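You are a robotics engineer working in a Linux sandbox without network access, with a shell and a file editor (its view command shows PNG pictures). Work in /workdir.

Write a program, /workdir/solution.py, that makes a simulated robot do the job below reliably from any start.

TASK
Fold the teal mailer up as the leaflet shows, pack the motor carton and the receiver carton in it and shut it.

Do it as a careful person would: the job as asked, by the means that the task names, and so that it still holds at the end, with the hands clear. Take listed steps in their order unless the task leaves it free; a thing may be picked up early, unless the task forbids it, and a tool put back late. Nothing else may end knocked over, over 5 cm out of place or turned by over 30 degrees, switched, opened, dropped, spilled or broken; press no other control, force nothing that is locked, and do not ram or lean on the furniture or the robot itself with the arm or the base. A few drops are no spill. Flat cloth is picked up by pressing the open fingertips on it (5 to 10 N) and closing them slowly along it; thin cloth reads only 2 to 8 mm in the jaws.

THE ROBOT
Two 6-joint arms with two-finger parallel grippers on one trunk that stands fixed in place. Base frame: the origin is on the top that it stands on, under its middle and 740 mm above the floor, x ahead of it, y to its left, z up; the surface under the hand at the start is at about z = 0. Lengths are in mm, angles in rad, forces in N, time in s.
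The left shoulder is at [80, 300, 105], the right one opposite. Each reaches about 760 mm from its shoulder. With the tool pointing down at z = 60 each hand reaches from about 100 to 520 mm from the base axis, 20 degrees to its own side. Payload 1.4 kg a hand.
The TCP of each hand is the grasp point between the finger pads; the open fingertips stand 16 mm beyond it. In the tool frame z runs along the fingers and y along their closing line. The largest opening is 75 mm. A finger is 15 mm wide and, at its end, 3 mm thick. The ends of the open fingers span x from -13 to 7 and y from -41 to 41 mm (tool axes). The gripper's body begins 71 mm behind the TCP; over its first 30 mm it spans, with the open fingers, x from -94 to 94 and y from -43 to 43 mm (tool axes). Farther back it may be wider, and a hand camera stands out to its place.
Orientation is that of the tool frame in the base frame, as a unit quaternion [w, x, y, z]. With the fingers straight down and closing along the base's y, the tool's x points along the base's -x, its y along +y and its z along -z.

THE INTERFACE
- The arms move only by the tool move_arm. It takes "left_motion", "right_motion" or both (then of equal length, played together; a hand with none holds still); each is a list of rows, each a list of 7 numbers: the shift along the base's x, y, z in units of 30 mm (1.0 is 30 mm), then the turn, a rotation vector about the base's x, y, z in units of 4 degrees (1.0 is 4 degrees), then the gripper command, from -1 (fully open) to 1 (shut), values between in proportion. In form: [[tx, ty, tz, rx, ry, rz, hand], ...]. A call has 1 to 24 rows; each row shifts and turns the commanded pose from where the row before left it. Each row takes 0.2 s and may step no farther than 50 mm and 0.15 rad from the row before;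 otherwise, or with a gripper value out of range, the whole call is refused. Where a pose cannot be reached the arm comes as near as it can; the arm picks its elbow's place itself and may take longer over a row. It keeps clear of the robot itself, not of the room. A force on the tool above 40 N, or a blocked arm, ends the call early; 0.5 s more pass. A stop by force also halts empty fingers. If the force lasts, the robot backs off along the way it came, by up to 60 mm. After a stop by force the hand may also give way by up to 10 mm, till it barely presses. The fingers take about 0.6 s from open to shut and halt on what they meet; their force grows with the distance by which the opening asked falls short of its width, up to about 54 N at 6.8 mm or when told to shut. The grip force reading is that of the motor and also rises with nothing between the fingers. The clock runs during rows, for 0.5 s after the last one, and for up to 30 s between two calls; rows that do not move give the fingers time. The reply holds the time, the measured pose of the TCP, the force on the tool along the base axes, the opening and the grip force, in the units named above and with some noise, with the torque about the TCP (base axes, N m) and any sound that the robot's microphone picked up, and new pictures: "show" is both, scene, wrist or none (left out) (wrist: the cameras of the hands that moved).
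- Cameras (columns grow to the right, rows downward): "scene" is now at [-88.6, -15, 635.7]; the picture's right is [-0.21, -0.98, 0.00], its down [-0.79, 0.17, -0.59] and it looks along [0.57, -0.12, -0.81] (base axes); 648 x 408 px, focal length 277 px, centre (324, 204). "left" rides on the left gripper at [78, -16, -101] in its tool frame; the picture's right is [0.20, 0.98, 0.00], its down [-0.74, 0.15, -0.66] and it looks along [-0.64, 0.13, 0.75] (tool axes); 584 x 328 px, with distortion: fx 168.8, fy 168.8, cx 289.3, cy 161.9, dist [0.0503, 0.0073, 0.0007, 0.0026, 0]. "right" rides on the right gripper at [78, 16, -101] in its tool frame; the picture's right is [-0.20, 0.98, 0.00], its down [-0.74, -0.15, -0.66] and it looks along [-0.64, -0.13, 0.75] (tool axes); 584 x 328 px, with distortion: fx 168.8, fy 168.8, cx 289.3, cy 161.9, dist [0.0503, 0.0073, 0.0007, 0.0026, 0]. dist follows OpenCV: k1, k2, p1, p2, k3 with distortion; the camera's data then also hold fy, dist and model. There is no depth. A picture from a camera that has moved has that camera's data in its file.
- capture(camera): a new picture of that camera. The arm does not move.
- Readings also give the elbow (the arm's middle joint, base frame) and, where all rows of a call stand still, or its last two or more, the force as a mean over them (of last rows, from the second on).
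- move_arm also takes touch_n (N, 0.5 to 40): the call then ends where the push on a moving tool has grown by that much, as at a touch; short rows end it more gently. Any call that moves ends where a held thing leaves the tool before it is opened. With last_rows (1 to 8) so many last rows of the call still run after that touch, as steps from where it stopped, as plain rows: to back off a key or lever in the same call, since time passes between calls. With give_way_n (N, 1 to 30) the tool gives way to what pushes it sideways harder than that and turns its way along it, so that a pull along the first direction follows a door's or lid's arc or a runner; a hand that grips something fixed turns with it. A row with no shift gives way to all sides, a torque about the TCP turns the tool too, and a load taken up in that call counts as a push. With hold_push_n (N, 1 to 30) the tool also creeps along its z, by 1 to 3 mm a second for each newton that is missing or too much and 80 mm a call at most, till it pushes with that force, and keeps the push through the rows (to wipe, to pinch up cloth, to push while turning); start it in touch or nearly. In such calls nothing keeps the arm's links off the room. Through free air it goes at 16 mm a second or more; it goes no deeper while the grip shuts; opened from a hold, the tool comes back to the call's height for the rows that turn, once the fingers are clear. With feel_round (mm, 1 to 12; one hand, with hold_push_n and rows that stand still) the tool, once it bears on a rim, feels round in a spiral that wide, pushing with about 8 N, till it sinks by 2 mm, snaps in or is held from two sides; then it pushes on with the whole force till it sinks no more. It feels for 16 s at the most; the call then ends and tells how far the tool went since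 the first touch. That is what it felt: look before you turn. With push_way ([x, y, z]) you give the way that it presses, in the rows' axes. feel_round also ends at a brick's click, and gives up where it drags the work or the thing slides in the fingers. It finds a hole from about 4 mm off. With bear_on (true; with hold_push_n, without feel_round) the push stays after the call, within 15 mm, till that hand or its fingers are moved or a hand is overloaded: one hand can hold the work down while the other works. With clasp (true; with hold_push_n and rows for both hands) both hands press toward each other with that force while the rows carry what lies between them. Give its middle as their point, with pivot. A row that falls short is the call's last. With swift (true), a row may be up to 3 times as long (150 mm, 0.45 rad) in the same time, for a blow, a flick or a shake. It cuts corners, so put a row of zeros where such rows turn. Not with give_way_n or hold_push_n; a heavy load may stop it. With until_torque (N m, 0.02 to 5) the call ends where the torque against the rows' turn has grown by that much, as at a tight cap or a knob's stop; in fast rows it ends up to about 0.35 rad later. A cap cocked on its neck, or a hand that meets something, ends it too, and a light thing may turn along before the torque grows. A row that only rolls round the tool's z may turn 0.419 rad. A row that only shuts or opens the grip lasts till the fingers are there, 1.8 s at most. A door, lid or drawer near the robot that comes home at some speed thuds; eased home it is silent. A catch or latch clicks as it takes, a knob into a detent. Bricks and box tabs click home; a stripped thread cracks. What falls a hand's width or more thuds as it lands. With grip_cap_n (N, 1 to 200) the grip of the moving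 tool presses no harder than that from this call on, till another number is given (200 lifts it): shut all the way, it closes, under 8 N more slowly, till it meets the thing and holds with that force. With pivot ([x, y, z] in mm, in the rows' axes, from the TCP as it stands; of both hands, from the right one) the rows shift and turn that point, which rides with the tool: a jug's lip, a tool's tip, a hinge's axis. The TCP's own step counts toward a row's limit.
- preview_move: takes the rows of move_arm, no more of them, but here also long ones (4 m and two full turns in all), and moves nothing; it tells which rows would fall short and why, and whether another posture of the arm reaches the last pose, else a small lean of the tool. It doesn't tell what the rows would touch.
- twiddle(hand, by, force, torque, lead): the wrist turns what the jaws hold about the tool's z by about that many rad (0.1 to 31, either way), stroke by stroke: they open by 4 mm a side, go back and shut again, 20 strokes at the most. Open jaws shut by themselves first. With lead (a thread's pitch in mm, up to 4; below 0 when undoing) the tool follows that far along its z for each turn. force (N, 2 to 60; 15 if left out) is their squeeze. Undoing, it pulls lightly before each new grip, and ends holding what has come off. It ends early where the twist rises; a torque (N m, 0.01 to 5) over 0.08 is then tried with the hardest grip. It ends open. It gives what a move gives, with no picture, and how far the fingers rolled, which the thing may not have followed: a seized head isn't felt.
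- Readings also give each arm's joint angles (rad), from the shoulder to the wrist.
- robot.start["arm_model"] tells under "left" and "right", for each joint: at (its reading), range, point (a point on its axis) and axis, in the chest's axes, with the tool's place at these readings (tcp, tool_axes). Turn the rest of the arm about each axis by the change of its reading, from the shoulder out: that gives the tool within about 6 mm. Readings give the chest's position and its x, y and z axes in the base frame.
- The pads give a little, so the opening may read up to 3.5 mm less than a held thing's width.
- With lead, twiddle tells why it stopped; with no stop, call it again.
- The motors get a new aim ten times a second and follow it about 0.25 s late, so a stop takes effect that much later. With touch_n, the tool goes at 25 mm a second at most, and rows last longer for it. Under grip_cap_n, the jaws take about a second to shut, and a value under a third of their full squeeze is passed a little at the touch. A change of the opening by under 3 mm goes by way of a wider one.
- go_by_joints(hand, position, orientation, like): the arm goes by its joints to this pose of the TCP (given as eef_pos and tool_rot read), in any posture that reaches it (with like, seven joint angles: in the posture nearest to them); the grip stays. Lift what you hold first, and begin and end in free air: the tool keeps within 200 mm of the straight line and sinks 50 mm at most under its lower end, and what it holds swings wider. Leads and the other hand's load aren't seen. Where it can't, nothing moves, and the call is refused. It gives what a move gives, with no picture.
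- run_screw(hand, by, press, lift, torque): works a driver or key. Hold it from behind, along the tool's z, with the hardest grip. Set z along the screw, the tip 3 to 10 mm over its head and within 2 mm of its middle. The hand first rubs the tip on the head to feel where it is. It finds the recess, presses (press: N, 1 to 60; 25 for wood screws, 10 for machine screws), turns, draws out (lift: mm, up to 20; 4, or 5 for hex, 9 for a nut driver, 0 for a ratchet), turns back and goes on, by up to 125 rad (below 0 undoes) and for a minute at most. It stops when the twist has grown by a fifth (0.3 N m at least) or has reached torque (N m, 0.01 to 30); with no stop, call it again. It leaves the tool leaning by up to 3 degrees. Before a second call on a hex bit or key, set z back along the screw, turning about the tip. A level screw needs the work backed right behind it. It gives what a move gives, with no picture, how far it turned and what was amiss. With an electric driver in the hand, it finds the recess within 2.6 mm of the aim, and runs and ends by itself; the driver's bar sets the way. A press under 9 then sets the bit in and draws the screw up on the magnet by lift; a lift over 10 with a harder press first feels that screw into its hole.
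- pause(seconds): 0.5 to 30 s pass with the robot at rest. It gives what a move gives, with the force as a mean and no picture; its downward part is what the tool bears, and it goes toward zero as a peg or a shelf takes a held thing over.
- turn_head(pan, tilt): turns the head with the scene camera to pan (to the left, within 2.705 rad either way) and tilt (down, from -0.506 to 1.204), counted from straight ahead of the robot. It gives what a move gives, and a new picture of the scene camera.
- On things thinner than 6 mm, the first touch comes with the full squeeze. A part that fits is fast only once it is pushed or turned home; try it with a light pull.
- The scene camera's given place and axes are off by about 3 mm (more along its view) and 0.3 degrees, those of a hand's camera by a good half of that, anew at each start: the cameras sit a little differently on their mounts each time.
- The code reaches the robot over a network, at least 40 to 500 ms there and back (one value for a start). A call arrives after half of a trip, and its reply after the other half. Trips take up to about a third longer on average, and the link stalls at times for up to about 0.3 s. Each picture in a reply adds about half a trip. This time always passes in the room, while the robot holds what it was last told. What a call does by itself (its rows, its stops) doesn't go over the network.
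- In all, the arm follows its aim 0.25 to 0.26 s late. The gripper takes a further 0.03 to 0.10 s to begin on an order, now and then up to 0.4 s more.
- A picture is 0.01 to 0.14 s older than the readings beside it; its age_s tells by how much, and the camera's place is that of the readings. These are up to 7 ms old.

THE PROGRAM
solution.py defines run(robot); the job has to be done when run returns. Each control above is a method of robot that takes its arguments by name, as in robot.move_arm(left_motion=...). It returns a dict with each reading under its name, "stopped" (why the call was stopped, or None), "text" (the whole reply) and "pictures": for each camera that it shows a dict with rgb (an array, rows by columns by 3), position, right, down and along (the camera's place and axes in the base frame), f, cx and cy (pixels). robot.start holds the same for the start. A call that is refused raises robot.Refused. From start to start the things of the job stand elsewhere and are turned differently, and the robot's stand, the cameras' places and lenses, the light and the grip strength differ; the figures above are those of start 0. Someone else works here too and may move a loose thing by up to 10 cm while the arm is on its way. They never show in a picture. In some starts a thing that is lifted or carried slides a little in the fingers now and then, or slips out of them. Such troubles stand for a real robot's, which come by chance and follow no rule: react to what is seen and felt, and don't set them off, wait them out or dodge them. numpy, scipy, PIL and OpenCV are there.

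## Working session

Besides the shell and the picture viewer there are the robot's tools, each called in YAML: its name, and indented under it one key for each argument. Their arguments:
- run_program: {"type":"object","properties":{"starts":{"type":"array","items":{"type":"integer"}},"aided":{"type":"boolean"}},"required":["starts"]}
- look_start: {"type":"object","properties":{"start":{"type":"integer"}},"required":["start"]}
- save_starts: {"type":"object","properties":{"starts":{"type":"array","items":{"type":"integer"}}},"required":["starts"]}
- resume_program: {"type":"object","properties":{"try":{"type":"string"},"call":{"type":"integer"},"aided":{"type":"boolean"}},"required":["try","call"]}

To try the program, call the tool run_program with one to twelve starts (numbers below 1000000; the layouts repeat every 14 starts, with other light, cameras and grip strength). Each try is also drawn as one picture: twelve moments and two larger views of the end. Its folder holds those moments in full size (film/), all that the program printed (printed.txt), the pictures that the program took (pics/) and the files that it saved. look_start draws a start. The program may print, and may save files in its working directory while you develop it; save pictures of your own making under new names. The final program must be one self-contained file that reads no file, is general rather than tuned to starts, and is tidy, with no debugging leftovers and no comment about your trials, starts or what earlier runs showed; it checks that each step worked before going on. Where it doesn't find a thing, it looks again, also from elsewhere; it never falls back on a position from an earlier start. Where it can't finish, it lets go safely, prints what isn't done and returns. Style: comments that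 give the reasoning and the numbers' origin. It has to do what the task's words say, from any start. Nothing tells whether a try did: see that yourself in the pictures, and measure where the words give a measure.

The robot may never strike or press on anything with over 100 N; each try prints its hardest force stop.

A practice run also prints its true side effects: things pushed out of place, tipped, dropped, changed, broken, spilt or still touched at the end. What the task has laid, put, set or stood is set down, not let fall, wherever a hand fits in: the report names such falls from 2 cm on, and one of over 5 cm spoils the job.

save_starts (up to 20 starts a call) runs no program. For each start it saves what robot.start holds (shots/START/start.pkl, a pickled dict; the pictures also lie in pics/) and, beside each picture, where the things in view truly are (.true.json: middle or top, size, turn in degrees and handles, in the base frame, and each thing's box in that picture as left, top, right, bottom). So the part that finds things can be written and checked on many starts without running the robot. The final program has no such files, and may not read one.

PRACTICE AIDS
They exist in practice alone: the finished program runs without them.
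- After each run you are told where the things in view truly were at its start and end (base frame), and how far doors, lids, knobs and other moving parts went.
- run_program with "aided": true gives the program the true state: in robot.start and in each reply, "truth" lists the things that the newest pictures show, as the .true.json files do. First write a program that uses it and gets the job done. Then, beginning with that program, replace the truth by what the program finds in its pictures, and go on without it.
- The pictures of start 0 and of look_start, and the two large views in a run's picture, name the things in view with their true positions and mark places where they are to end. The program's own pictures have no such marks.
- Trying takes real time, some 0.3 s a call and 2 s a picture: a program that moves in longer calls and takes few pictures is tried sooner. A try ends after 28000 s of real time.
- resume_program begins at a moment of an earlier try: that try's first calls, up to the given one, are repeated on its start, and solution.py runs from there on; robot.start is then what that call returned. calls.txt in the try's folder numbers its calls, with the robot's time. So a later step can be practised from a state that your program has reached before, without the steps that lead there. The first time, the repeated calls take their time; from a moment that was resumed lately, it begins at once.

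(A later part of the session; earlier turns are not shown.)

```bash
cd /workdir; ls; ls dev src; cat src/a_core.py
```

```text
__pycache__
dev
pics
runs
shots
solution.py
src
start0
tmp
dev:
base.py
c1.py
c2.py
c3.py
devkit.py
e1.py
e2.py
e3.py
e4.py
flat.py
j1.py
kin.py
l.sh
m1.py
mk.sh
mont.py
ops.py
rect.py
rs.py
sim.py
t.py
t1.py
x1.py

src:
a_core.py
import cv2
import numpy as np
from scipy.ndimage import map_coordinates
from scipy.optimize import least_squares
from scipy.spatial.transform import Rotation

HANDS = ("left", "right")
OTHER = {"left": "right", "right": "left"}
SIGN = {"left": 1, "right": -1}
UP = np.array([0.0, 0.0, 1.0])


class GiveUp(Exception):
    """A step could not be completed."""


# --------------------------------------------------------------------------- geometry

def unit(v):
    v = np.asarray(v, float)
    return v / np.linalg.norm(v)


def turn(v):
    """Rotation matrix of a rotation vector (rad)."""
    x, y, z = v
    a = np.sqrt(x * x + y * y + z * z)
    K = np.array([[0, -z, y], [z, 0, -x], [-y, x, 0]], float)
    if a < 1e-9:
        return np.eye(3) + K
    return np.eye(3) + np.sin(a) / a * K + (1 - np.cos(a)) / a ** 2 * K @ K


def turn_deg(axis, angle):
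    return turn(np.asarray(axis, float) * np.radians(angle))


def turn_between(A, B):
    """Rotation vector that takes the axes A to the axes B."""
    return Rotation.from_matrix(B @ A.T).as_rotvec()


def orthonormal(M):
    U, _, V = np.linalg.svd(M)
    return U @ V


def sind(a):
    return np.sin(np.radians(a))


def cosd(a):
    return np.cos(np.radians(a))


def wrap(a):
    return (a + 180) % 360 - 180


def attitude(cam, roll=0, pitch=0):
    """Tool axes for a hand that points down.

    cam is the bearing of the hand's camera side (the tool's x, the straight side of the fingers).
    pitch leans the hand's top toward that side; roll then leans it toward the bearing cam - 90.
    The closing line stays in the upright plane square to cam.
    """
    down = np.diag([1.0, -1.0, -1.0])
    return turn_deg(UP, cam) @ turn_deg([1, 0, 0], roll) @ turn_deg([0, 1, 0], pitch) @ down


class Way:
    """A way point: the place midway between the fingertips, the tool's axes, the opening, and the
    force that the tips are to press with. What is None stays as it was."""

    def __init__(self, tip=None, R=None, width=None, force=None):
        self.tip = None if tip is None else np.asarray(tip, float)
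        self.R = R
        self.width = width
        self.force = None if force is None else np.asarray(force, float)

    def after(self, last):
        pick = lambda a, b: b if a is None else a
        return Way(pick(self.tip, last.tip), pick(self.R, last.R),
                   pick(self.width, last.width), pick(self.force, last.force))


# --------------------------------------------------------------------------- arms

TIP = 16.0                      # fingertips beyond the TCP
OPEN = 75.0
JOINTS = [0, 1, 3, 4, 5, 6]     # the third of the seven readings is a dummy
# Joint stiffness (N m/rad) and the lag that friction causes (rad), both from the difference
# between commanded and measured joint angles under known loads and in free motion.
STIFFNESS = np.array([80.0, 80.0, 80.0, 10.0, 10.0, 10.0])
FRICTION_LAG = np.radians([0.25, 0.6, 0.65, 0.65, 0.5, 0.3])


class Arm:
    """One arm's kinematics. The true joint angles are the readings plus `offset`."""

    def __init__(self, model, chest):
        self.at = np.array(model["at"])[JOINTS]
        self.limits = np.array(model["range"])[JOINTS]
        self.points = np.array(model["point"])[JOINTS] + chest
        self.axes = np.array([unit(a) for a in np.array(model["axis"])[JOINTS]])
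        self.tcp = np.array(model["tcp"]) + chest
        self.R = orthonormal(np.array(model["tool_axes"]).T)
        self.offset = np.zeros(6)

    def chain(self, q):
        """TCP, tool axes, and each joint's point and axis at the joint angles q."""
        R, t = np.eye(3), np.zeros(3)
        points, axes = np.empty((6, 3)), np.empty((6, 3))
        for i in range(6):
            points[i], axes[i] = R @ self.points[i] + t, R @ self.axes[i]
            R = R @ turn(self.axes[i] * (q[i] - self.at[i]))
            t = points[i] - R @ self.points[i]
        return R @ self.tcp + t, R @ self.R, points, axes

    def pose(self, q):
        return self.chain(q)[:2]

    def solve(self, p, R, q, margin=None):
        """Joint angles for a TCP pose, starting from q, and the error left (mm; 150 mm a rad).
        With a margin the readings stay that far within their limits."""
        q = np.array(q, float)
        for _ in range(50):
            now, R_now, points, axes = self.chain(q)
            error = np.r_[p - now, 150 * turn_between(R_now, R)]
            if np.abs(error).max() < 0.02:
                break
            J = np.vstack([np.cross(axes, now - points).T, 150 * axes.T])
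            step = np.linalg.solve(J.T @ J + 25 * np.eye(6), J.T @ error)
            q = q + step * min(1, 0.4 / np.abs(step).max())
            if margin is not None:
                q = np.clip(q, self.limits[:, 0] + self.offset + margin, self.limits[:, 1] + self.offset - margin)
        return q, np.linalg.norm(error)

    def levers(self, q):
        """Joint torque (N m) for each newton at the fingertips: 6 x 3."""
        p, R, points, axes = self.chain(q)
        return np.cross(axes, p + TIP * R[:, 2] - points) / 1000


class Hands:
    """Moves the fingertips along way points in true coordinates.

    The joints are soft, so each row's command is the wanted posture plus what friction and the
    wanted contact force will take away from it.
    """

    def __init__(self, robot):
        self.robot = robot
        self.reading = dict(robot.start)
        chest = np.array(self.reading["chest position"])
        self.arm = {h: Arm(robot.start["arm_model"][h], chest) for h in HANDS}
        self.command = {h: self.read_pose(h) for h in HANDS}
        self.heading = {h: np.zeros(6) for h in HANDS}      # each joint's last direction, -1 to 1
        self.goal = {h: Way(self.tip(h), self.pose(h)[1], OPEN, np.zeros(3)) for h in HANDS}

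    def joints(self, h):
        return np.array(self.reading[h + "_joint angles"])[JOINTS]

    def read_pose(self, h):
        w, x, y, z = self.reading[h + "_tool_rot"]
        return np.array(self.reading[h + "_eef_pos"]), Rotation.from_quat([x, y, z, w]).as_matrix()

    def fine_joints(self, h):
        """The pose reading has more digits than the joint readings."""
        return self.arm[h].solve(*self.read_pose(h), self.joints(h))[0]

    def pose(self, h):
        return self.arm[h].pose(self.fine_joints(h) + self.arm[h].offset)

    def tip(self, h):
        p, R = self.pose(h)
        return p + TIP * R[:, 2]

    def width(self, h):
        return self.reading[h + "_width"]

    def force(self, h):
        """The force that the fingertips exert, from how far the joints lag behind their command."""
        arm, q = self.arm[h], self.fine_joints(h)
        lag = arm.solve(*self.command[h], q)[0] - q - self.heading[h] * FRICTION_LAG
        doubt = STIFFNESS * FRICTION_LAG
        return np.linalg.lstsq(arm.levers(q) / doubt[:, None], STIFFNESS * lag / doubt, rcond=None)[0]

    def take(self, reply):
        self.reading.update(reply)
        return reply

    def plan(self, h, ways, step):
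        """Cuts the way into rows. Each is (commanded pose, goal, joint headings)."""
        arm, last, heading = self.arm[h], self.goal[h], self.heading[h]
        q = arm.solve(last.tip - TIP * last.R[:, 2], last.R, self.joints(h) + arm.offset, 0.02)[0]
        rows = []
        for way in ways:
            way = way.after(last)
            spin = turn_between(last.R, way.R)
            count = int(np.ceil(max(1e-6, np.linalg.norm(way.tip - last.tip) / step,
                                    np.linalg.norm(spin) / min(0.115, 0.012 * step),
                                    np.linalg.norm(way.force - last.force) / 4)))
            for k in np.arange(1, count + 1) / count:
                goal = Way(last.tip + k * (way.tip - last.tip), turn(k * spin) @ last.R, way.width,
                           last.force + k * (way.force - last.force))
                before = q
                q, miss = arm.solve(goal.tip - TIP * goal.R[:, 2], goal.R, q, 0.02)
                if miss > 1:
                    self.out_of_reach(h, goal, miss, q)
                heading = np.clip(heading + (q - before) / np.radians(0.05), -1, 1)
                aim = q - arm.offset + heading * FRICTION_LAG + arm.levers(q) @ goal.force / STIFFNESS
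                aim = np.clip(aim, arm.limits[:, 0] + 0.003, arm.limits[:, 1] - 0.003)
                rows.append((arm.pose(aim), goal, heading))
            last = way
        return rows

    def out_of_reach(self, h, goal, miss, q):
        pass

    def go(self, moves, step=35, rest=0, **options):
        """moves maps each hand to a way point or a list of them; step is mm a row (0.2 s)."""
        plans = {h: self.plan(h, w if isinstance(w, list) else [w], step) for h, w in moves.items()}
        count = max(map(len, plans.values())) + rest
        rows, last = [], dict(self.command)
        for i in range(count):
            now = {h: plan[min(i, len(plan) - 1)] for h, plan in plans.items()}
            steps = {h: np.r_[now[h][0][0] - last[h][0], turn_between(last[h][1], now[h][0][1])] for h in now}
            # The interface allows 50 mm and 0.15 rad a row; a longer one is split.
            parts = int(np.ceil(max(max(np.linalg.norm(s[:3]) / 49, np.linalg.norm(s[3:]) / 0.147, 1e-6)
                                    for s in steps.values())))
            for k in np.arange(1, parts + 1) / parts:
                rows.append({h: (s / parts, (last[h][0] + k * s[:3], turn(k * s[3:]) @ last[h][1]), *now[h][1:])
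                             for h, s in steps.items()})
            last.update({h: now[h][0] for h in now})
        for i in range(0, len(rows), 24):
            if not self.send(rows[i:i + 24], options):
                return False
        return True

    def send(self, rows, options):
        motion = {h + "_motion": [[*map(float, row[h][0][:3] / 30), *map(float, np.degrees(row[h][0][3:]) / 4),
                                   float(1 - 2 * row[h][2].width / OPEN)] for row in rows] for h in rows[0]}
        reply = self.take(self.robot.move_arm(**motion, **options))
        for h in rows[0]:
            _, self.command[h], self.goal[h], self.heading[h] = rows[-1][h]
        if reply["stopped"] or any("out of reach" in key for key in reply):
            for h in rows[0]:
                self.command[h], self.heading[h] = self.read_pose(h), np.zeros(6)
                self.goal[h] = Way(self.tip(h), self.pose(h)[1], self.goal[h].width, np.zeros(3))
            return False
        return True


class Frame:
    """The mailer's frame as one hand sees it: origin under the middle of the base, u toward the
    lid, v toward that hand's own side, z up. Both hands can so share one description of a move."""

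    def __init__(self, place, hand):
        self.origin = np.array([place[0], place[1], 0.0])
        self.yaw, self.sign = place[2], SIGN[hand]
        self.axes = turn_deg(UP, self.yaw) @ np.diag([1.0, self.sign, 1.0])

    def point(self, p):
        return self.origin + self.axes @ np.asarray(p, float)

    def local(self, p):
        return self.axes.T @ (p - self.origin)

    def way(self, p, pose, width, force=(0, 0, 0), finger=None):
        """pose is (cam, roll, pitch) or the tool's axes. With finger, p is the tip of the finger
        that lies toward that direction."""
        R = attitude(*pose) if len(np.shape(pose)) == 1 else pose
        R = self.axes @ R @ np.diag([1.0, self.sign, 1.0])
        tip = self.point(p)
        if finger is not None:
            tip = tip - np.sign(R[:, 1] @ self.axes @ finger) * width / 2 * R[:, 1]
        return Way(tip, R, width, self.axes @ np.asarray(force, float))
```

```bash
cd /workdir/dev; cat devkit.py ops.py m1.py t1.py mk.sh l.sh rs.py
```

```text
import pickle, time, os
np.set_printoptions(precision=1,suppress=True,linewidth=200)
DQ6={'left':[0.9,-0.3,0.6,-1.9,1.2,4.2],'right':[0.1,-0.1,0.1,0,0.1,-0.55]}
LOG=[None]; VERB=[2]
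def log(*a):
    if LOG[0] is None: LOG[0]=open('log.txt','w')
    print(*a,file=LOG[0],flush=True)
def short(n):
    n=n[12:]
    for a,b in(('left ','L'),('right ','R'),('inner wall','in'),('outer wall','out'),('wall top','top'),('front ear','fe'),('back ear','be'),('lid wing','wing'),('tuck flap','tuck'),(' wall',''),(' ','')): n=n.replace(a,b)
    return n
class DevHands(Hands):
    def __init__(s,robot,dq=None,resume=None):
        s.sim=type(robot).__name__=='Sim'; s.n=0; s.truth={}; s.hist=[]; s.place=np.zeros(3); s.extra={}
        if resume:
            am,hist=pickle.load(open(f'/workdir/runs/{resume[0]}/hist.pkl','rb')); robot.start['arm_model']=am
            s.hist=[e for e in hist if e['n']<=resume[1]]; e=s.hist[-1]
            for k,v in e['r'].items(): robot.start.setdefault(k,v)
        Hands.__init__(s,robot); s.am=robot.start['arm_model']
        if dq:
            for h in HANDS: s.arm[h].offset=np.radians(dq[h]); s.goal[h]=Way(s.tip(h),s.pose(h)[1],OPEN,np.zeros(3))
        if resume:
            s.n=e['n']; s.command=dict(e['command']); s.heading=dict(e['heading']); s.goal={h:Way(*g) for h,g in e['goal'].items()}; s.truth=dict(e['truth']); s.extra=e.get('extra',{})
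            for h in HANDS: s.arm[h].offset=e['offset'][h]
        s.note(robot.start)
    def note(s,r):
        for t in r.get('truth',[]): s.truth[t['name']]=dict(t,n=s.n)
        if s.sim: s.place=s.robot.place()[0]
        elif 'teal mailer' in s.truth: m=s.truth['teal mailer']; s.place=np.array([*m['centre'][:2],wrap(m['yaw']+90)])
    def take(s,r):
        s.n+=1; s.note(r); Hands.take(s,r); s.last=r
        if not s.sim:
            ex=[l for l in r['text'].split('\n') if l and not any(k in l.split(':')[0] for k in('left_','right_','chest','head pan','allow a turn','pictures','taken','truth')) and not l.startswith('t:')]
            if ex: log('  TEXT',ex)
        return r
    def keep(s):
        if s.sim: return
        if s.hist and s.hist[-1]['n']==s.n: s.hist.pop()
        s.hist.append(dict(n=s.n,command=dict(s.command),heading=dict(s.heading),goal={h:(g.tip,g.R,g.width,g.force) for h,g in s.goal.items()},truth=dict(s.truth),offset={h:s.arm[h].offset.copy() for h in HANDS},extra=pickle.loads(pickle.dumps(s.extra)),r={k:v for k,v in s.reading.items() if k not in('pictures','arm_model')}))
        pickle.dump((s.am,s.hist),open('hist.pkl','wb'))
    def out_of_reach(s,h,goal,miss,q):
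        if getattr(s,'un',None)!=(s.n,h): log('  UNREACH',h,goal.tip,round(miss,1),np.round(q,2).tolist())
        s.un=(s.n,h)
        if miss>12: raise GiveUp('unreachable')
    def send(s,rows,options):
        ok=Hands.send(s,rows,options); s.keep(); return ok
    def go(s,moves,step=35,rest=0,**o):
        ok=Hands.go(s,moves,step,rest,**o)
        if VERB[0]>1:
          for h in moves:
            f=Frame(s.place,h); t=s.tip(h)
            log(f"#{s.n} t{s.reading['t']:.1f}",h[0],f.local(t),'err',f.axes.T@(t-s.goal[h].tip),'F',f.axes.T@s.force(h),'w',s.width(h))
        if VERB[0]>1: s.report()
        return ok
    def angles(s):
        if s.sim: return s.robot.angles()
        return {short(n):t['now'] for n,t in sorted(s.truth.items()) if 'now' in t and n.startswith('teal') and t['n']==s.n}
    def report(s):
        tilt=s.robot.place()[1] if s.sim else s.truth['teal mailer']['tilt']
        x=''
        if s.sim: x='| '+' '.join(f'{k}:{v:.0f}' for k,v in s.robot.touch.items()); s.robot.touch={}
        t=f"{s.place} tilt {tilt:.0f} "+' '.join(f'{n}={a:.0f}' for n,a in s.angles().items() if abs(a)>1.5)
        if t!=getattr(s,'said',0) or len(x)>2: log('    ',t,x)
        s.said=t
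    def look(s,c='scene'):
        if not s.sim: s.take(s.robot.capture(camera=c)); s.keep(); s.report()
    def head(s,pan,tilt): s.take(s.robot.turn_head(pan=pan,tilt=tilt)); s.keep()
def arc(hinge,r,a,off=0):
    """point at distance r along a panel that has turned by a from the direction +1, off toward its outside"""
    return np.array([hinge+r*cosd(a)+off*sind(a),1.5+r*sind(a)-off*cosd(a)])
def ramp(a,xs,ys): return np.array([np.interp(a,xs,y) for y in np.array(ys,float).T]) if np.ndim(ys)>1 else np.interp(a,xs,ys)
HOME=(235,-20,0); QUARTER=(245,-40,90)
class Job:
    def __init__(s,H): s.H=H; s.held=False
    def f(s,h,spin=0): return Frame(s.H.place+[0,0,spin],h)
    def park(s,hands=HANDS,width=0):
        s.H.go({h:Frame(HOME,h).way((-20,235,110),(150,20,10),width) for h in hands})
    def press(s,f,h,p,pose,N,high=70):
        H=s.H
        H.go({h:[f.way((p[0],p[1],high),pose,0),f.way((p[0],p[1],14),pose,0)]},step=25)
        H.go({h:[f.way((p[0],p[1],4),pose,0),f.way((p[0],p[1],4),pose,0,(0,0,-N))]},step=6,rest=1)
    def release(s,h,high=70):
        g=s.H.goal[h]; s.H.go({h:[Way(force=(0,0,0)),Way(g.tip*[1,1,0]+[0,0,high])]},step=20)
    def stroke(s,spin,shift,r=92,u=10,N=7,step=6,mu=0.5):
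        H=s.H; c0=s.f('left').point([u,0,0])
        def pos(h,k):
            a=90*SIGN[h]+spin*(k-.5); return c0+k*np.r_[shift,0]+r*np.array([cosd(a),sind(a),0])
        def at(h,k,z,F=0,drag=0):
            p=pos(h,k); w=Frame((p[0],p[1],0),h).way((0,0,z),(180,16,0),0,(0,0,-F))
            w.force=w.force+drag*F*unit(pos(h,k+.01)-p); return w
        H.go({h:at(h,0,30) for h in HANDS})
        H.go({h:[at(h,0,8),at(h,0,4,N)] for h in HANDS},step=12,rest=1)
        H.go({h:[at(h,k,4,N,mu) for k in np.linspace(0,1,7)[1:]] for h in HANDS},step=step,rest=1)
        H.go({h:[at(h,1,4),at(h,1,30)] for h in HANDS},step=15)
    def drag(s,goal):
        H=s.H
        for _ in range(8):
            left=wrap(goal[2]-H.place[2]); d=np.array(goal[:2])-H.place[:2]; H.report()
            if abs(left)<8 and np.linalg.norm(d)<15: return
            n=max(1,abs(left)/45)
            s.stroke(np.clip(left/0.8,-70,70),d/n)
    def flick(s,h,f,hinge,length,u,top,crease=0.19,push=14):
        """f: a frame whose +v points from the hinge to the free edge"""
        H=s.H; edge=hinge+length; lift=crease/length*1000
        W=lambda v,z,F=(0,0,0):f.way((u,v+1,z),(180,0,0),0,F)
        H.go({h:[W(edge+14,60),W(edge+12,8)]},step=25)
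        H.go({h:[W(edge+10,0,(0,0,-4)),W(edge,0,(0,-2,-4)),W(edge,0,(0,-push,-4))]},step=4,rest=1)
        def A(a): T=lift*min(1,a/18); return W(*arc(hinge,length,a,1.5),(0,-push*cosd(a)-T*sind(a),-push*sind(a)+T*cosd(a)))
        H.go({h:[A(a) for a in np.linspace(0,top,7)]},step=3)
        H.go({h:[A(top*.6),W(*arc(hinge,length,top*.5,1.5),(0,-3,0)),W(edge+15,25)]},step=10)
    def front_wall(s,h='right',peak=160):
        H=s.H; o=OTHER[h]; f=s.f(h,-90); g=s.f(o,-90)
        if not s.held: s.press(g,o,(0,20),(180,25,0),14)
        H.go({o:Way(force=(0,0,-27))}); s.flick(h,f,49,60.5,-20,34)
        f=s.f(h,-90); a0=H.angles()['front']
        if a0<6: raise GiveUp('flick')
        R=lambda a:(180,ramp(a,[30,100,160],[55,45,25]),0)
        def W(a,off=3,F=0):
            v,z=arc(49,48,a,off)
            return f.way((-22,v,max(z,3.5)),R(a),0,np.array([0,-sind(a),cosd(a)])*F)
        H.go({h:[f.way((-22,125,25),R(0),0),f.way((-22,120,3.5),R(0),0,(0,0,-1))]},step=12,rest=1)
        H.go({h:f.way((-22,97,3.5),R(0),0,(0,-3,-1))},step=5,rest=1)
        for b0,b1 in ((10,60),(60,90),(90,120),(120,135),(135,150),(150,165)):
            H.go({h:[W(a,F=3) for a in np.linspace(b0,b1,int((b1-b0)/7)+1)]},step=12,rest=1)
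        H.look()
        H.go({h:[W(a) for a in np.linspace(165,60,8)]+[Way(W(60,20).tip+[0,0,50])]},step=20)
        s.release(o); s.park(); H.report()
    def swing(s,h,goal):
        H=s.H; a=H.angles()['front']; f=s.f(h); p0=H.place.copy()
        u,z=arc(49,35,a); R=attitude(90 if h=='left' else 90)
        W=lambda f,dz,w:f.way((-u if w else -49,25,z+dz),attitude(90,0,10),w)
        H.go({h:[W(f,60,40),W(f,0,40)]},step=20)
        H.go({h:W(f,0,0)},step=3,rest=3)
        d=np.array(goal)-p0; d[2]=wrap(d[2])
        H.go({h:[W(Frame(p0+k*d,h),0,0) for k in np.linspace(0,1,8)]},step=15,rest=1)
        H.go({h:Way(width=40)},rest=3); H.go({h:W(Frame(goal,h),60,40)}); H.report()
    def back_wall(s,h,stops=(143,)):
        H=s.H; f=s.f(h)
        s.press(s.f(OTHER[h]),OTHER[h],(0,137),(180,28,0),20)
        H.go({h:[f.way((222,130,60),(180,68,0),0),f.way((222,100,-25),(180,68,0),0),f.way((222,48,-28),(180,68,0),0)]},step=25)
        def W(a):
            u,z=arc(49,173,a,ramp(a,[90,130],[8,3]))
            return f.way((u,ramp(a,[90,130],[48,40]),z),(180,ramp(a,[20,90,150],[68,55,30]),ramp(a,[80,120],[0,-10])),0)
        a0=0
        for a1 in stops:
            H.go({h:[W(a) for a in np.linspace(a0,a1,int((a1-a0)/8)+2)]},step=25,rest=1); a0=a1
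        H.go({h:[W(a) for a in np.linspace(a0,70,9)]+[Way(W(70).tip+f.axes@[0,120,0])]},step=25)
        s.release(OTHER[h]); s.park()
def run(robot):
    H=DevHands(robot,DQ6,('032_start6',43)); J=Job(H)
    try:
        J.back_wall('left',(30,90,110,125,135,143,150)); H.look()
    except GiveUp as e: log('GIVEUP',e)
def test():
    S=Sim(HOME,345,angles={'front':80}); H=DevHands(S); J=Job(H); J.park(); J.back_wall('left',(30,90,110,125,135,143,150))
def test():
    S=Sim(QUARTER,345); H=DevHands(S); J=Job(H); J.park(); t0=t1=S.d.time
    try:
        J.front_wall(); t1=S.d.time; J.swing('left',HOME); J.park(); J.back_wall('left',130); pickle.dump(S.save(),open('/workdir/tmp/s1.pkl','wb')); 
    except GiveUp as e: print(e)
    S.film(list(np.linspace(t0+9,S.d.time,12)),[(180,15)],cols=4,sc=0.7,c=(240,-50,90),size=(330,250))
#!/bin/bash
cd /workdir/dev; cat "$@" > /workdir/solution.py; python3 -m py_compile /workdir/solution.py
#!/bin/bash
# latest run: log and montage.  l.sh [pattern] [cols] [scale] [tail]
R=$(ls -d /workdir/runs/* | tail -1); echo $R; cat $R/log.txt
if [ -n "$1" ]; then python3 /workdir/dev/mont.py /workdir/tmp/m.png ${2:-3} ${3:-0.8} $(ls $R/pics/*.png | grep -E "$1" | tail -${4:-9}); fi
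# run a built program on the replica: python3 rs.py files...  (the last defines test(Sim))
import sys
src=''.join(open(f).read() for f in sys.argv[1:] if f.endswith('.py')); ARGS=[a for a in sys.argv[1:] if not a.endswith('.py')]
open('/workdir/tmp/built.py','w').write(src)
from sim import Sim
exec(compile(src,'/workdir/tmp/built.py','exec')); LOG[0]=sys.stdout; test()
```

```bash
cd /workdir/dev; cat sim.py
```

```text
import os,sys,pickle,numpy as np,mujoco,cv2
from scipy.spatial import ConvexHull
from scipy.spatial.transform import Rotation as Rot
sys.path.insert(0,'/workdir/src')
from a_core import Arm,turn,turn_between,JOINTS
# box frame here: u toward lid, v left.  name:(parent,hinge point,axis,polygon)
def panels():
    P={}
    rect=lambda u0,u1,v0,v1:[(u0,v0),(u1,v0),(u1,v1),(u0,v1)]
    P['base']=(None,(0,0),None,rect(-49,49,-83,83),0)
    P['front']=('base',(-49,0),(0,1,0),rect(-109.5,-49,-80,80),160)
    P['back']=('base',(49,0),(0,-1,0),rect(49,110,-80,80),160)
    P['lid']=('back',(110,0),(0,-1,0),rect(110,203.5,-72.5,72.5),145)
    h=[(203.5,67.3),(238,67),(247,64),(253.5,58.5),(257.5,51),(259,42)]
    P['tuck']=('lid',(203.5,0),(0,-1,0),h+[(u,-v) for u,v in h[::-1]],134)
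    for n,s in(('L',1),('R',-1)):
        m=lambda pts:[(u,s*v) for u,v in pts]
        ear=[(52,80),(107.3,80),(106,99),(91.5,124.3),(57,124.3),(52.5,120)]
        P[n+'fe']=('front',(0,s*79.7),(s,0,0),m([(-u,v) for u,v in ear]),55)
        P[n+'be']=('back',(0,s*79.7),(s,0,0),m(ear),55)
        P[n+'out']=('base',(0,s*83.3),(s,0,0),m(rect(-49.8,49.8,83.3,144.3)),98)
        P[n+'top']=(n+'out',(0,s*144.3),(s,0,0),m(rect(-45.8,45.8,144.3,151)),92)
        P[n+'in']=(n+'top',(0,s*151),(s,0,0),m([(-45.8,151),(45.8,151),(42.8,209.8),(-42.8,209.8)]),92)
        P[n+'wing']=('lid',(0,s*71.4),(s,0,0),m([(113,71.5),(115,80.8),(118.6,90.5),(125.3,100.5),(132.6,108.5),(146.6,119.8),(154.3,124),(179,124),(197.5,72.5)]),85)
    return P
PAN=panels()
MY=1.1; MU=0.38
f3=lambda v:' '.join(f'{x/1000:.6f}' for x in np.ravel(v))
def cyl(a,b,r,n=10):
    a=np.array(a,float);b=np.array(b,float);d=b-a;d/=np.linalg.norm(d);e=np.cross(d,[.3,.5,.8]);e/=np.linalg.norm(e);f=np.cross(d,e)
    return np.array([p+r*(np.cos(t)*e+np.sin(t)*f) for p in(a,b) for t in np.arange(n)*2*np.pi/n])
def box(x0,x1,y0,y1,z0,z1): return np.array([(x,y,z) for x in(x0,x1) for y in(y0,y1) for z in(z0,z1)],float)
SEC=[(15.5,-4,3,3),(0,-13,7,6),(-15,-28,7,11),(-30,-48,8,17),(-45,-88,8,23),(-65,-90,10,25)]
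class Sim:
    class Refused(Exception): pass
    def __init__(s,place=(230,0,0),edge=305,cartons=((220,330,0),(220,-380,0)),err=None,start=6,angles=None):
        d0=pickle.load(open(f'/workdir/shots/{start}/start.pkl','rb')); s.am=d0['arm_model']
        s.arm={h:Arm(s.am[h],np.array([0,0,105.])) for h in('left','right')}
        s.err=err or {h:np.zeros(6) for h in s.arm}
        s.mesh={}; A=[]
        def G(name,V,col,extra=''):
            s.mesh[name]=(np.array(V,float),col); A.append(f'<mesh name="{name}" vertex="{f3(V)}"/>')
            return f'<geom name="{name}" type="mesh" mesh="{name}" {extra}/>'
        W=G('table',box(-300,edge,-700,450,-30,0),(190,205,210),'friction="1" contype="1" conaffinity="14"')+G('pole',cyl((0,0,40),(0,0,500),20),(120,90,90),'contype="1" conaffinity="14"')
        act=''
        for h,a in s.arm.items():
            ct='contype="2" conaffinity="13"' if h=='left' else 'contype="4" conaffinity="11"'
            T=lambda V:a.tcp+np.asarray(V,float)@a.R.T; pt,ax=a.points,a.axes; sg=-1 if h=='left' else 1
            out=-a.R[:,0]; k=(70,70,70); wh=(225,225,225)
            geo=[[('l1',cyl(pt[0]*[1,1,0]+[0,0,25],pt[1]+[-10,0,30],48),k)],[('l2',cyl(pt[1],pt[2],33),wh)],[('l3',cyl(pt[2]+[0,0,50],pt[3],26),wh),('el',cyl(pt[2]+[0,-40,20],pt[2]+[0,40,20],55),k)],
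             [('l4',cyl(pt[3]-ax[3]*40,pt[3]+ax[3]*40,32),k),('m5',cyl(T([-72,0,-175]),T([-132,0,-175]),36),k)],[('m6',cyl(T([-44,0,-143]),T([-44,0,-200]),29),k)],
             [('body',cyl(T([-44,0,-80]),T([-44,0,-143]),29),k),('rail',T(box(-92,12,-43,43,-83,-65)),k),('mot',T(box(-90,-70,-18,18,-106,-83)),k),('stalk',cyl(T([-20,0,-119]),T([85,16*sg,-114]),7,6),k),('cam',T(cyl([78,16*sg,-101],[96,19*sg,-122],19,6)),k)]]
            x=''
            for i in range(6):
                x+=f'<body name="{h}{i}" gravcomp="1"><inertial pos="{f3(pt[min(i+1,5)])}" mass="{[.5,1,1,.4,.4,.5][i]}" diaginertia=".002 .002 .002"/><joint name="{h}{i}" pos="{f3(pt[i])}" axis="{f3(ax[i]*1000)}" ref="{a.at[i]}" armature="{[.03,.03,.03,.004,.004,.004][i]}" damping="{[5,5,5,1,1,1][i]}" frictionloss="{[.35,.84,.9,.11,.087,.05][i]}" solreffriction="0.004 1" solimpfriction="0.99 0.999 0.001"/>'
                for n,V,c in geo[i]: x+=G(h+'_'+n,V,c,ct)
                act+=f'<position name="{h}{i}" joint="{h}{i}" kp="{[80,80,80,10,10,10][i]}"/>'
            for n,y in(('a',1),('b',-1)):
                x+=f'<body name="{h}f{n}" gravcomp="1"><inertial pos="{f3(a.tcp)}" mass=".1" diaginertia="1e-4 1e-4 1e-4"/><joint name="{h}f{n}" type="slide" axis="{f3(a.R[:,1]*y*1000)}" armature="0.5" damping="120"/>'
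                for j in range(5):
                    V=[(xx,y*yy,z-(1.5 if j==0 and z>10 else 0)) for z,x0,x1,t in SEC[j:j+2] for xx in(x0,x1) for yy in(0.6,t+0.6)]
                    x+=G(f'{h}_f{n}{j}',T(V),(60,60,60),ct+' friction="0.3"')
                x+=G(f'{h}_pad{n}',T([(xx,y*yy,z) for z,x0,x1 in((15.7,-4,3),(-20,-22,7)) for xx in(x0,x1) for yy in(0,2.5)]),(30,30,140),ct+' friction="1.1" priority="2" condim="4"')+'</body>'
                act+=f'<position name="{h}f{n}" joint="{h}f{n}" kp="16000" forcerange="-54 54"/>'
            W+=x+'</body>'*6
        def pan(n):
            par,hp,axis,poly,wid=PAN[n]; V=[(u,v,z) for u,v in poly for z in(0,3)]
            x=f'<body name="{n}"'+(f' pos="{f3([place[0],place[1],0])}" euler="0 0 {np.radians(place[2])}"><freejoint name="box"/>' if par is None else f'><joint name="{n}" pos="{f3([*hp,1.5])}" axis="{f3(np.array(axis)*1000)}" range="-1.6 3.08" armature="2e-5" damping="{wid*1.5e-5}" frictionloss="{0.05*MY*wid/1000}"/>')
            x+=G(n,V,(150,160,30),f'density="170" friction="{MU}" priority="1" contype="8" conaffinity="15"')
            return x+''.join(pan(c) for c in PAN if PAN[c][0]==n)+'</body>'
        W+=pan('base')
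        for n,c,sz,col in(('receiver',cartons[0],(35,23,17),(200,90,30)),('motor',cartons[1],(31,22,20),(40,120,240))):
            W+=f'<body name="{n}" pos="{f3([c[0],c[1],c[3] if len(c)>3 else 0])}" euler="0 0 {np.radians(c[2])}"><freejoint/>'+G(n,box(-sz[0],sz[0],-sz[1],sz[1],0,sz[2]),col,'mass="0.04" friction="0.4" priority="1" contype="8" conaffinity="15"')+'</body>'
        ex=''.join(f'<exclude body1="{n}out" body2="{n}in"/>' for n in 'LR')
        eq=''.join(f'<joint joint1="{h}fa" joint2="{h}fb" solref="0.004 1"/>' for h in s.arm)
        xml=f'<mujoco><compiler angle="radian"/><option timestep="0.002" integrator="implicitfast" cone="elliptic" impratio="20"><flag multiccd="enable"/></option><default><geom solref="0.004 1" solimp="0.98 0.999 0.001"/></default><asset>{"".join(A)}</asset><worldbody>{W}</worldbody><contact>{ex}</contact><equality>{eq}</equality><actuator>{act}</actuator></mujoco>'
        s.m=m=mujoco.MjModel.from_xml_string(xml); s.d=d=mujoco.MjData(m)
        s.hn=[n for n in PAN if PAN[n][0]]; s.hj=np.array([m.joint(n).id for n in s.hn]); s.hq=m.jnt_qposadr[s.hj]; s.My=np.array([MY*PAN[n][4]/1000 for n in s.hn]); s.peak=np.zeros(len(s.hn)); s.low=np.zeros(len(s.hn))
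        for n,a in (angles or {}).items(): i=s.hn.index(n); d.qpos[s.hq[i]]=np.radians(a); s.peak[i]=np.radians(a+7)/0.615
        s.qa={h:[m.joint(f'{h}{i}').qposadr[0] for i in range(6)] for h in s.arm}; s.ua={h:[m.actuator(f'{h}{i}').id for i in range(6)] for h in s.arm}
        s.cq={}; s.cmd={}; s.w={}
        for h,a in s.arm.items():
            s.cq[h]=a.at.copy(); s.cmd[h]=a.pose(a.at); s.w[h]=75.; d.qpos[s.qa[h]]=a.at+s.err[h]; d.ctrl[s.ua[h]]=a.at+s.err[h]
            for n in 'ab': d.joint(f'{h}f{n}').qpos=.0375; d.actuator(f'{h}f{n}').ctrl=.0375
        s.faces={}
        for n,(V,c) in s.mesh.items():
            Hh=ConvexHull(V); fs={}
            for sim,e in zip(Hh.simplices,Hh.equations): fs.setdefault(tuple(np.round(e,2)),set()).update(sim)
            out=[]
            for e,idx in fs.items():
                idx=list(idx); nrm=np.array(e[:3]); Q=V[idx]-V[idx].mean(0); a=Q[0]/np.linalg.norm(Q[0]); out.append((np.array(idx)[np.argsort(np.arctan2(Q@np.cross(nrm,a),Q@a))],nrm))
            s.faces[n]=out
        s.gn=[m.geom(i).name for i in range(m.ngeom)]; s.frames=[]; s.touch={}; s.latched={'L':False,'R':False}; s.cap=54
        s.advance(0.3,{}); s.start=dict(s.reply(),arm_model=s.am)
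    def crease(s):
        q=s.d.qpos[s.hq]; s.peak=np.maximum(s.peak,q); y=np.radians(15)
        rest=np.clip(np.minimum(s.peak-y,0.615*s.peak-0.122),0,9); k=s.My/np.maximum(s.peak-rest,y)
        s.m.jnt_stiffness[s.hj]=k; s.m.qpos_spring[s.hq]=rest
        for n in 'LR':
            i=[s.hn.index(n+x) for x in('out','top','in')]
            if not s.latched[n] and abs(q[i[0]]-1.57)<.15 and q[i[1]]+q[i[2]]>3.06: s.latched[n]=True; s.touch['click '+n]=1
            if s.latched[n]: s.m.jnt_stiffness[s.hj[i]]=2; s.m.qpos_spring[s.hq[i]]=1.571
    def advance(s,T,tg):
        d=s.d; n=int(T/0.01+.5); u0=d.ctrl.copy(); u1=u0.copy(); f=np.zeros(6)
        for h,q in tg.items(): u1[s.ua[h]]=q+s.err[h]
        for i in range(n):
            for h in s.arm:
                d.ctrl[s.ua[h]]=(u0+(u1-u0)*(i+1)/n)[s.ua[h]]
                for c in 'ab': a=d.actuator(f'{h}f{c}'); a.ctrl+=np.clip((s.w[h]/2000 if s.w[h]>0.1 else -.0034)-a.ctrl,-.000625,.000625)
            s.crease(); mujoco.mj_step(s.m,d,5)
            if i%5==4:
                F={}
                for j,(a,b) in enumerate(d.contact.geom):
                    a,b=sorted((s.gn[a],s.gn[b]),key=lambda x:'_' not in x)
                    if '_' in a:
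                        mujoco.mj_contactForce(s.m,d,j,f); k=(a[0]+a[a.index('_'):]).replace('pada','pad').replace('padb','pad').replace('_fa','_f').replace('_fb','_f')+'/'+b; F[k]=F.get(k,0)+f[0]
                for k,v in F.items(): s.touch[k]=max(s.touch.get(k,0),v)
    def place(s):
        b=s.d.body('base'); R=b.xmat.reshape(3,3); return np.array([*b.xpos[:2]*1000,np.degrees(np.arctan2(R[1,0],R[0,0]))]),np.degrees(np.arccos(min(1,R[2,2])))
    def angles(s): return dict(zip(s.hn,np.degrees(s.d.qpos[s.hq])))
    def reply(s):
        r={'stopped':None,'text':'','t':s.d.time,'chest position':[0,0,105.],'pictures':{}}
        for h,a in s.arm.items():
            q=s.d.qpos[s.qa[h]]-s.err[h]; p,R=a.pose(q); x,y,z,w=Rot.from_matrix(R).as_quat()
            r.update({h+'_eef_pos':p,h+'_tool_rot':[w,x,y,z],h+'_joint angles':[q[0],q[1],0,*q[2:]],h+'_width':max(0,round(2000*s.d.joint(h+'fa').qpos[0],1))})
        return r
    def move_arm(s,left_motion=None,right_motion=None,grip_cap_n=None,**kw):
        M={h:v for h,v in(('left',left_motion),('right',right_motion)) if v}
        for h in M:
            if grip_cap_n:
                for c in 'ab': s.m.actuator(f'{h}f{c}').forcerange=np.array([-1,1])*min(54,grip_cap_n)
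        for i in range(len(next(iter(M.values())))):
            for h,rows in M.items():
                r=np.array(rows[i]); p,R=s.cmd[h]; s.cmd[h]=(p+30*r[:3],turn(np.radians(4*r[3:6]))@R); s.cq[h]=s.arm[h].solve(*s.cmd[h],s.cq[h])[0]; s.w[h]=(1-r[6])*37.5
            s.advance(0.2,{h:s.cq[h] for h in M}); s.snap()
        s.advance(0.3,{}); s.snap(); return s.reply()
    def turn_head(s,**k): return s.reply()
    def capture(s,**k): return s.reply()
    def pause(s,seconds): s.advance(seconds,{}); return s.reply()
    def snap(s): s.frames.append((s.d.time,s.d.xpos.copy()*1000,s.d.xmat.copy()))
    def save(s): return (s.d.qpos.copy(),s.d.ctrl.copy(),s.d.time,s.peak.copy(),dict(s.latched),dict(s.cq),dict(s.cmd),dict(s.w))
    def load(s,x):
        s.d.qpos[:],s.d.ctrl[:],s.d.time,s.peak,s.latched,s.cq,s.cmd,s.w=x; s.crease(); mujoco.mj_forward(s.m,s.d); s.start=dict(s.reply(),arm_model=s.am)
    def render(s,fr,az,el,c=(230,0,70),sc=1.0,size=(380,300),hide=()):
        t,xp,xm=fr; al=-np.array([np.cos(np.radians(el))*np.cos(np.radians(az)),np.cos(np.radians(el))*np.sin(np.radians(az)),np.sin(np.radians(el))]); ri=np.array([-np.sin(np.radians(az)),np.cos(np.radians(az)),0]); dn=np.cross(al,ri); C=np.array([ri,dn,al])
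        w,h=size; im=np.full((h,w,3),255,np.uint8); Z=np.full((h,w),1e9); L=np.array([-.4,.3,.85])
        for n,(V,col) in s.mesh.items():
            if n=='pole' or n[-3:] in('_l1','_l2','_el','_l3') or any(n.startswith(x) for x in hide): continue
            b=s.m.geom(n).bodyid[0]; R=xm[b].reshape(3,3); X=(V@R.T+xp[b]-c)@C.T*sc+[w/2,h/2,0]
            for idx,nr in s.faces[n]:
                nw=R@nr; nc=C@nw
                if nc[2]>-0.02: continue
                Q=X[idx]; x0,y0=np.maximum(np.floor(Q[:,:2].min(0)).astype(int),0); x1,y1=np.minimum(np.ceil(Q[:,:2].max(0)).astype(int)+1,[w,h])
                if x1<=x0 or y1<=y0: continue
                mk=np.zeros((y1-y0,x1-x0),np.uint8); pts=np.round((Q[:,:2]-[x0,y0])*16).astype(np.int32); cv2.fillConvexPoly(mk,pts,1,8,4); cv2.polylines(mk,[pts],True,2,1,8,4)
                yy,xx=np.mgrid[y0:y1,x0:x1]; z=np.clip(Q[0,2]-(nc[0]*(xx-Q[0,0])+nc[1]*(yy-Q[0,1]))/nc[2],Q[:,2].min(),Q[:,2].max()); k=(mk>0)&(z<Z[y0:y1,x0:x1]); Z[y0:y1,x0:x1][k]=z[k]
                cc=np.clip(np.array(col)*(0.85+0.35*(nw@L))+25,0,255); im[y0:y1,x0:x1][k]=cc; im[y0:y1,x0:x1][k&(mk==2)]=cc*0.6
        cv2.putText(im,f'{t:.1f}',(2,12),0,0.45,(0,0,255),1); return im
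    def film(s,times,views,out='/workdir/tmp/m.png',cols=4,**k):
        T=np.array([f[0] for f in s.frames]); ims=[s.render(s.frames[np.abs(T-t).argmin()],*v,**k) for t in times for v in views]
        ims+=[ims[0]*0]*(-len(ims)%cols); cv2.imwrite(out,np.vstack([np.hstack(ims[i:i+cols]) for i in range(0,len(ims),cols)]))
if __name__=='__main__':
    import time
    s=Sim(); t=time.time(); s.move_arm(left_motion=[[-.3,-.7,0,0,0,0,1]]*10); print(time.time()-t,s.place(),s.angles(),s.touch); s.film([2.6],[(180,40),(90,5)],cols=2,sc=0.8)
```

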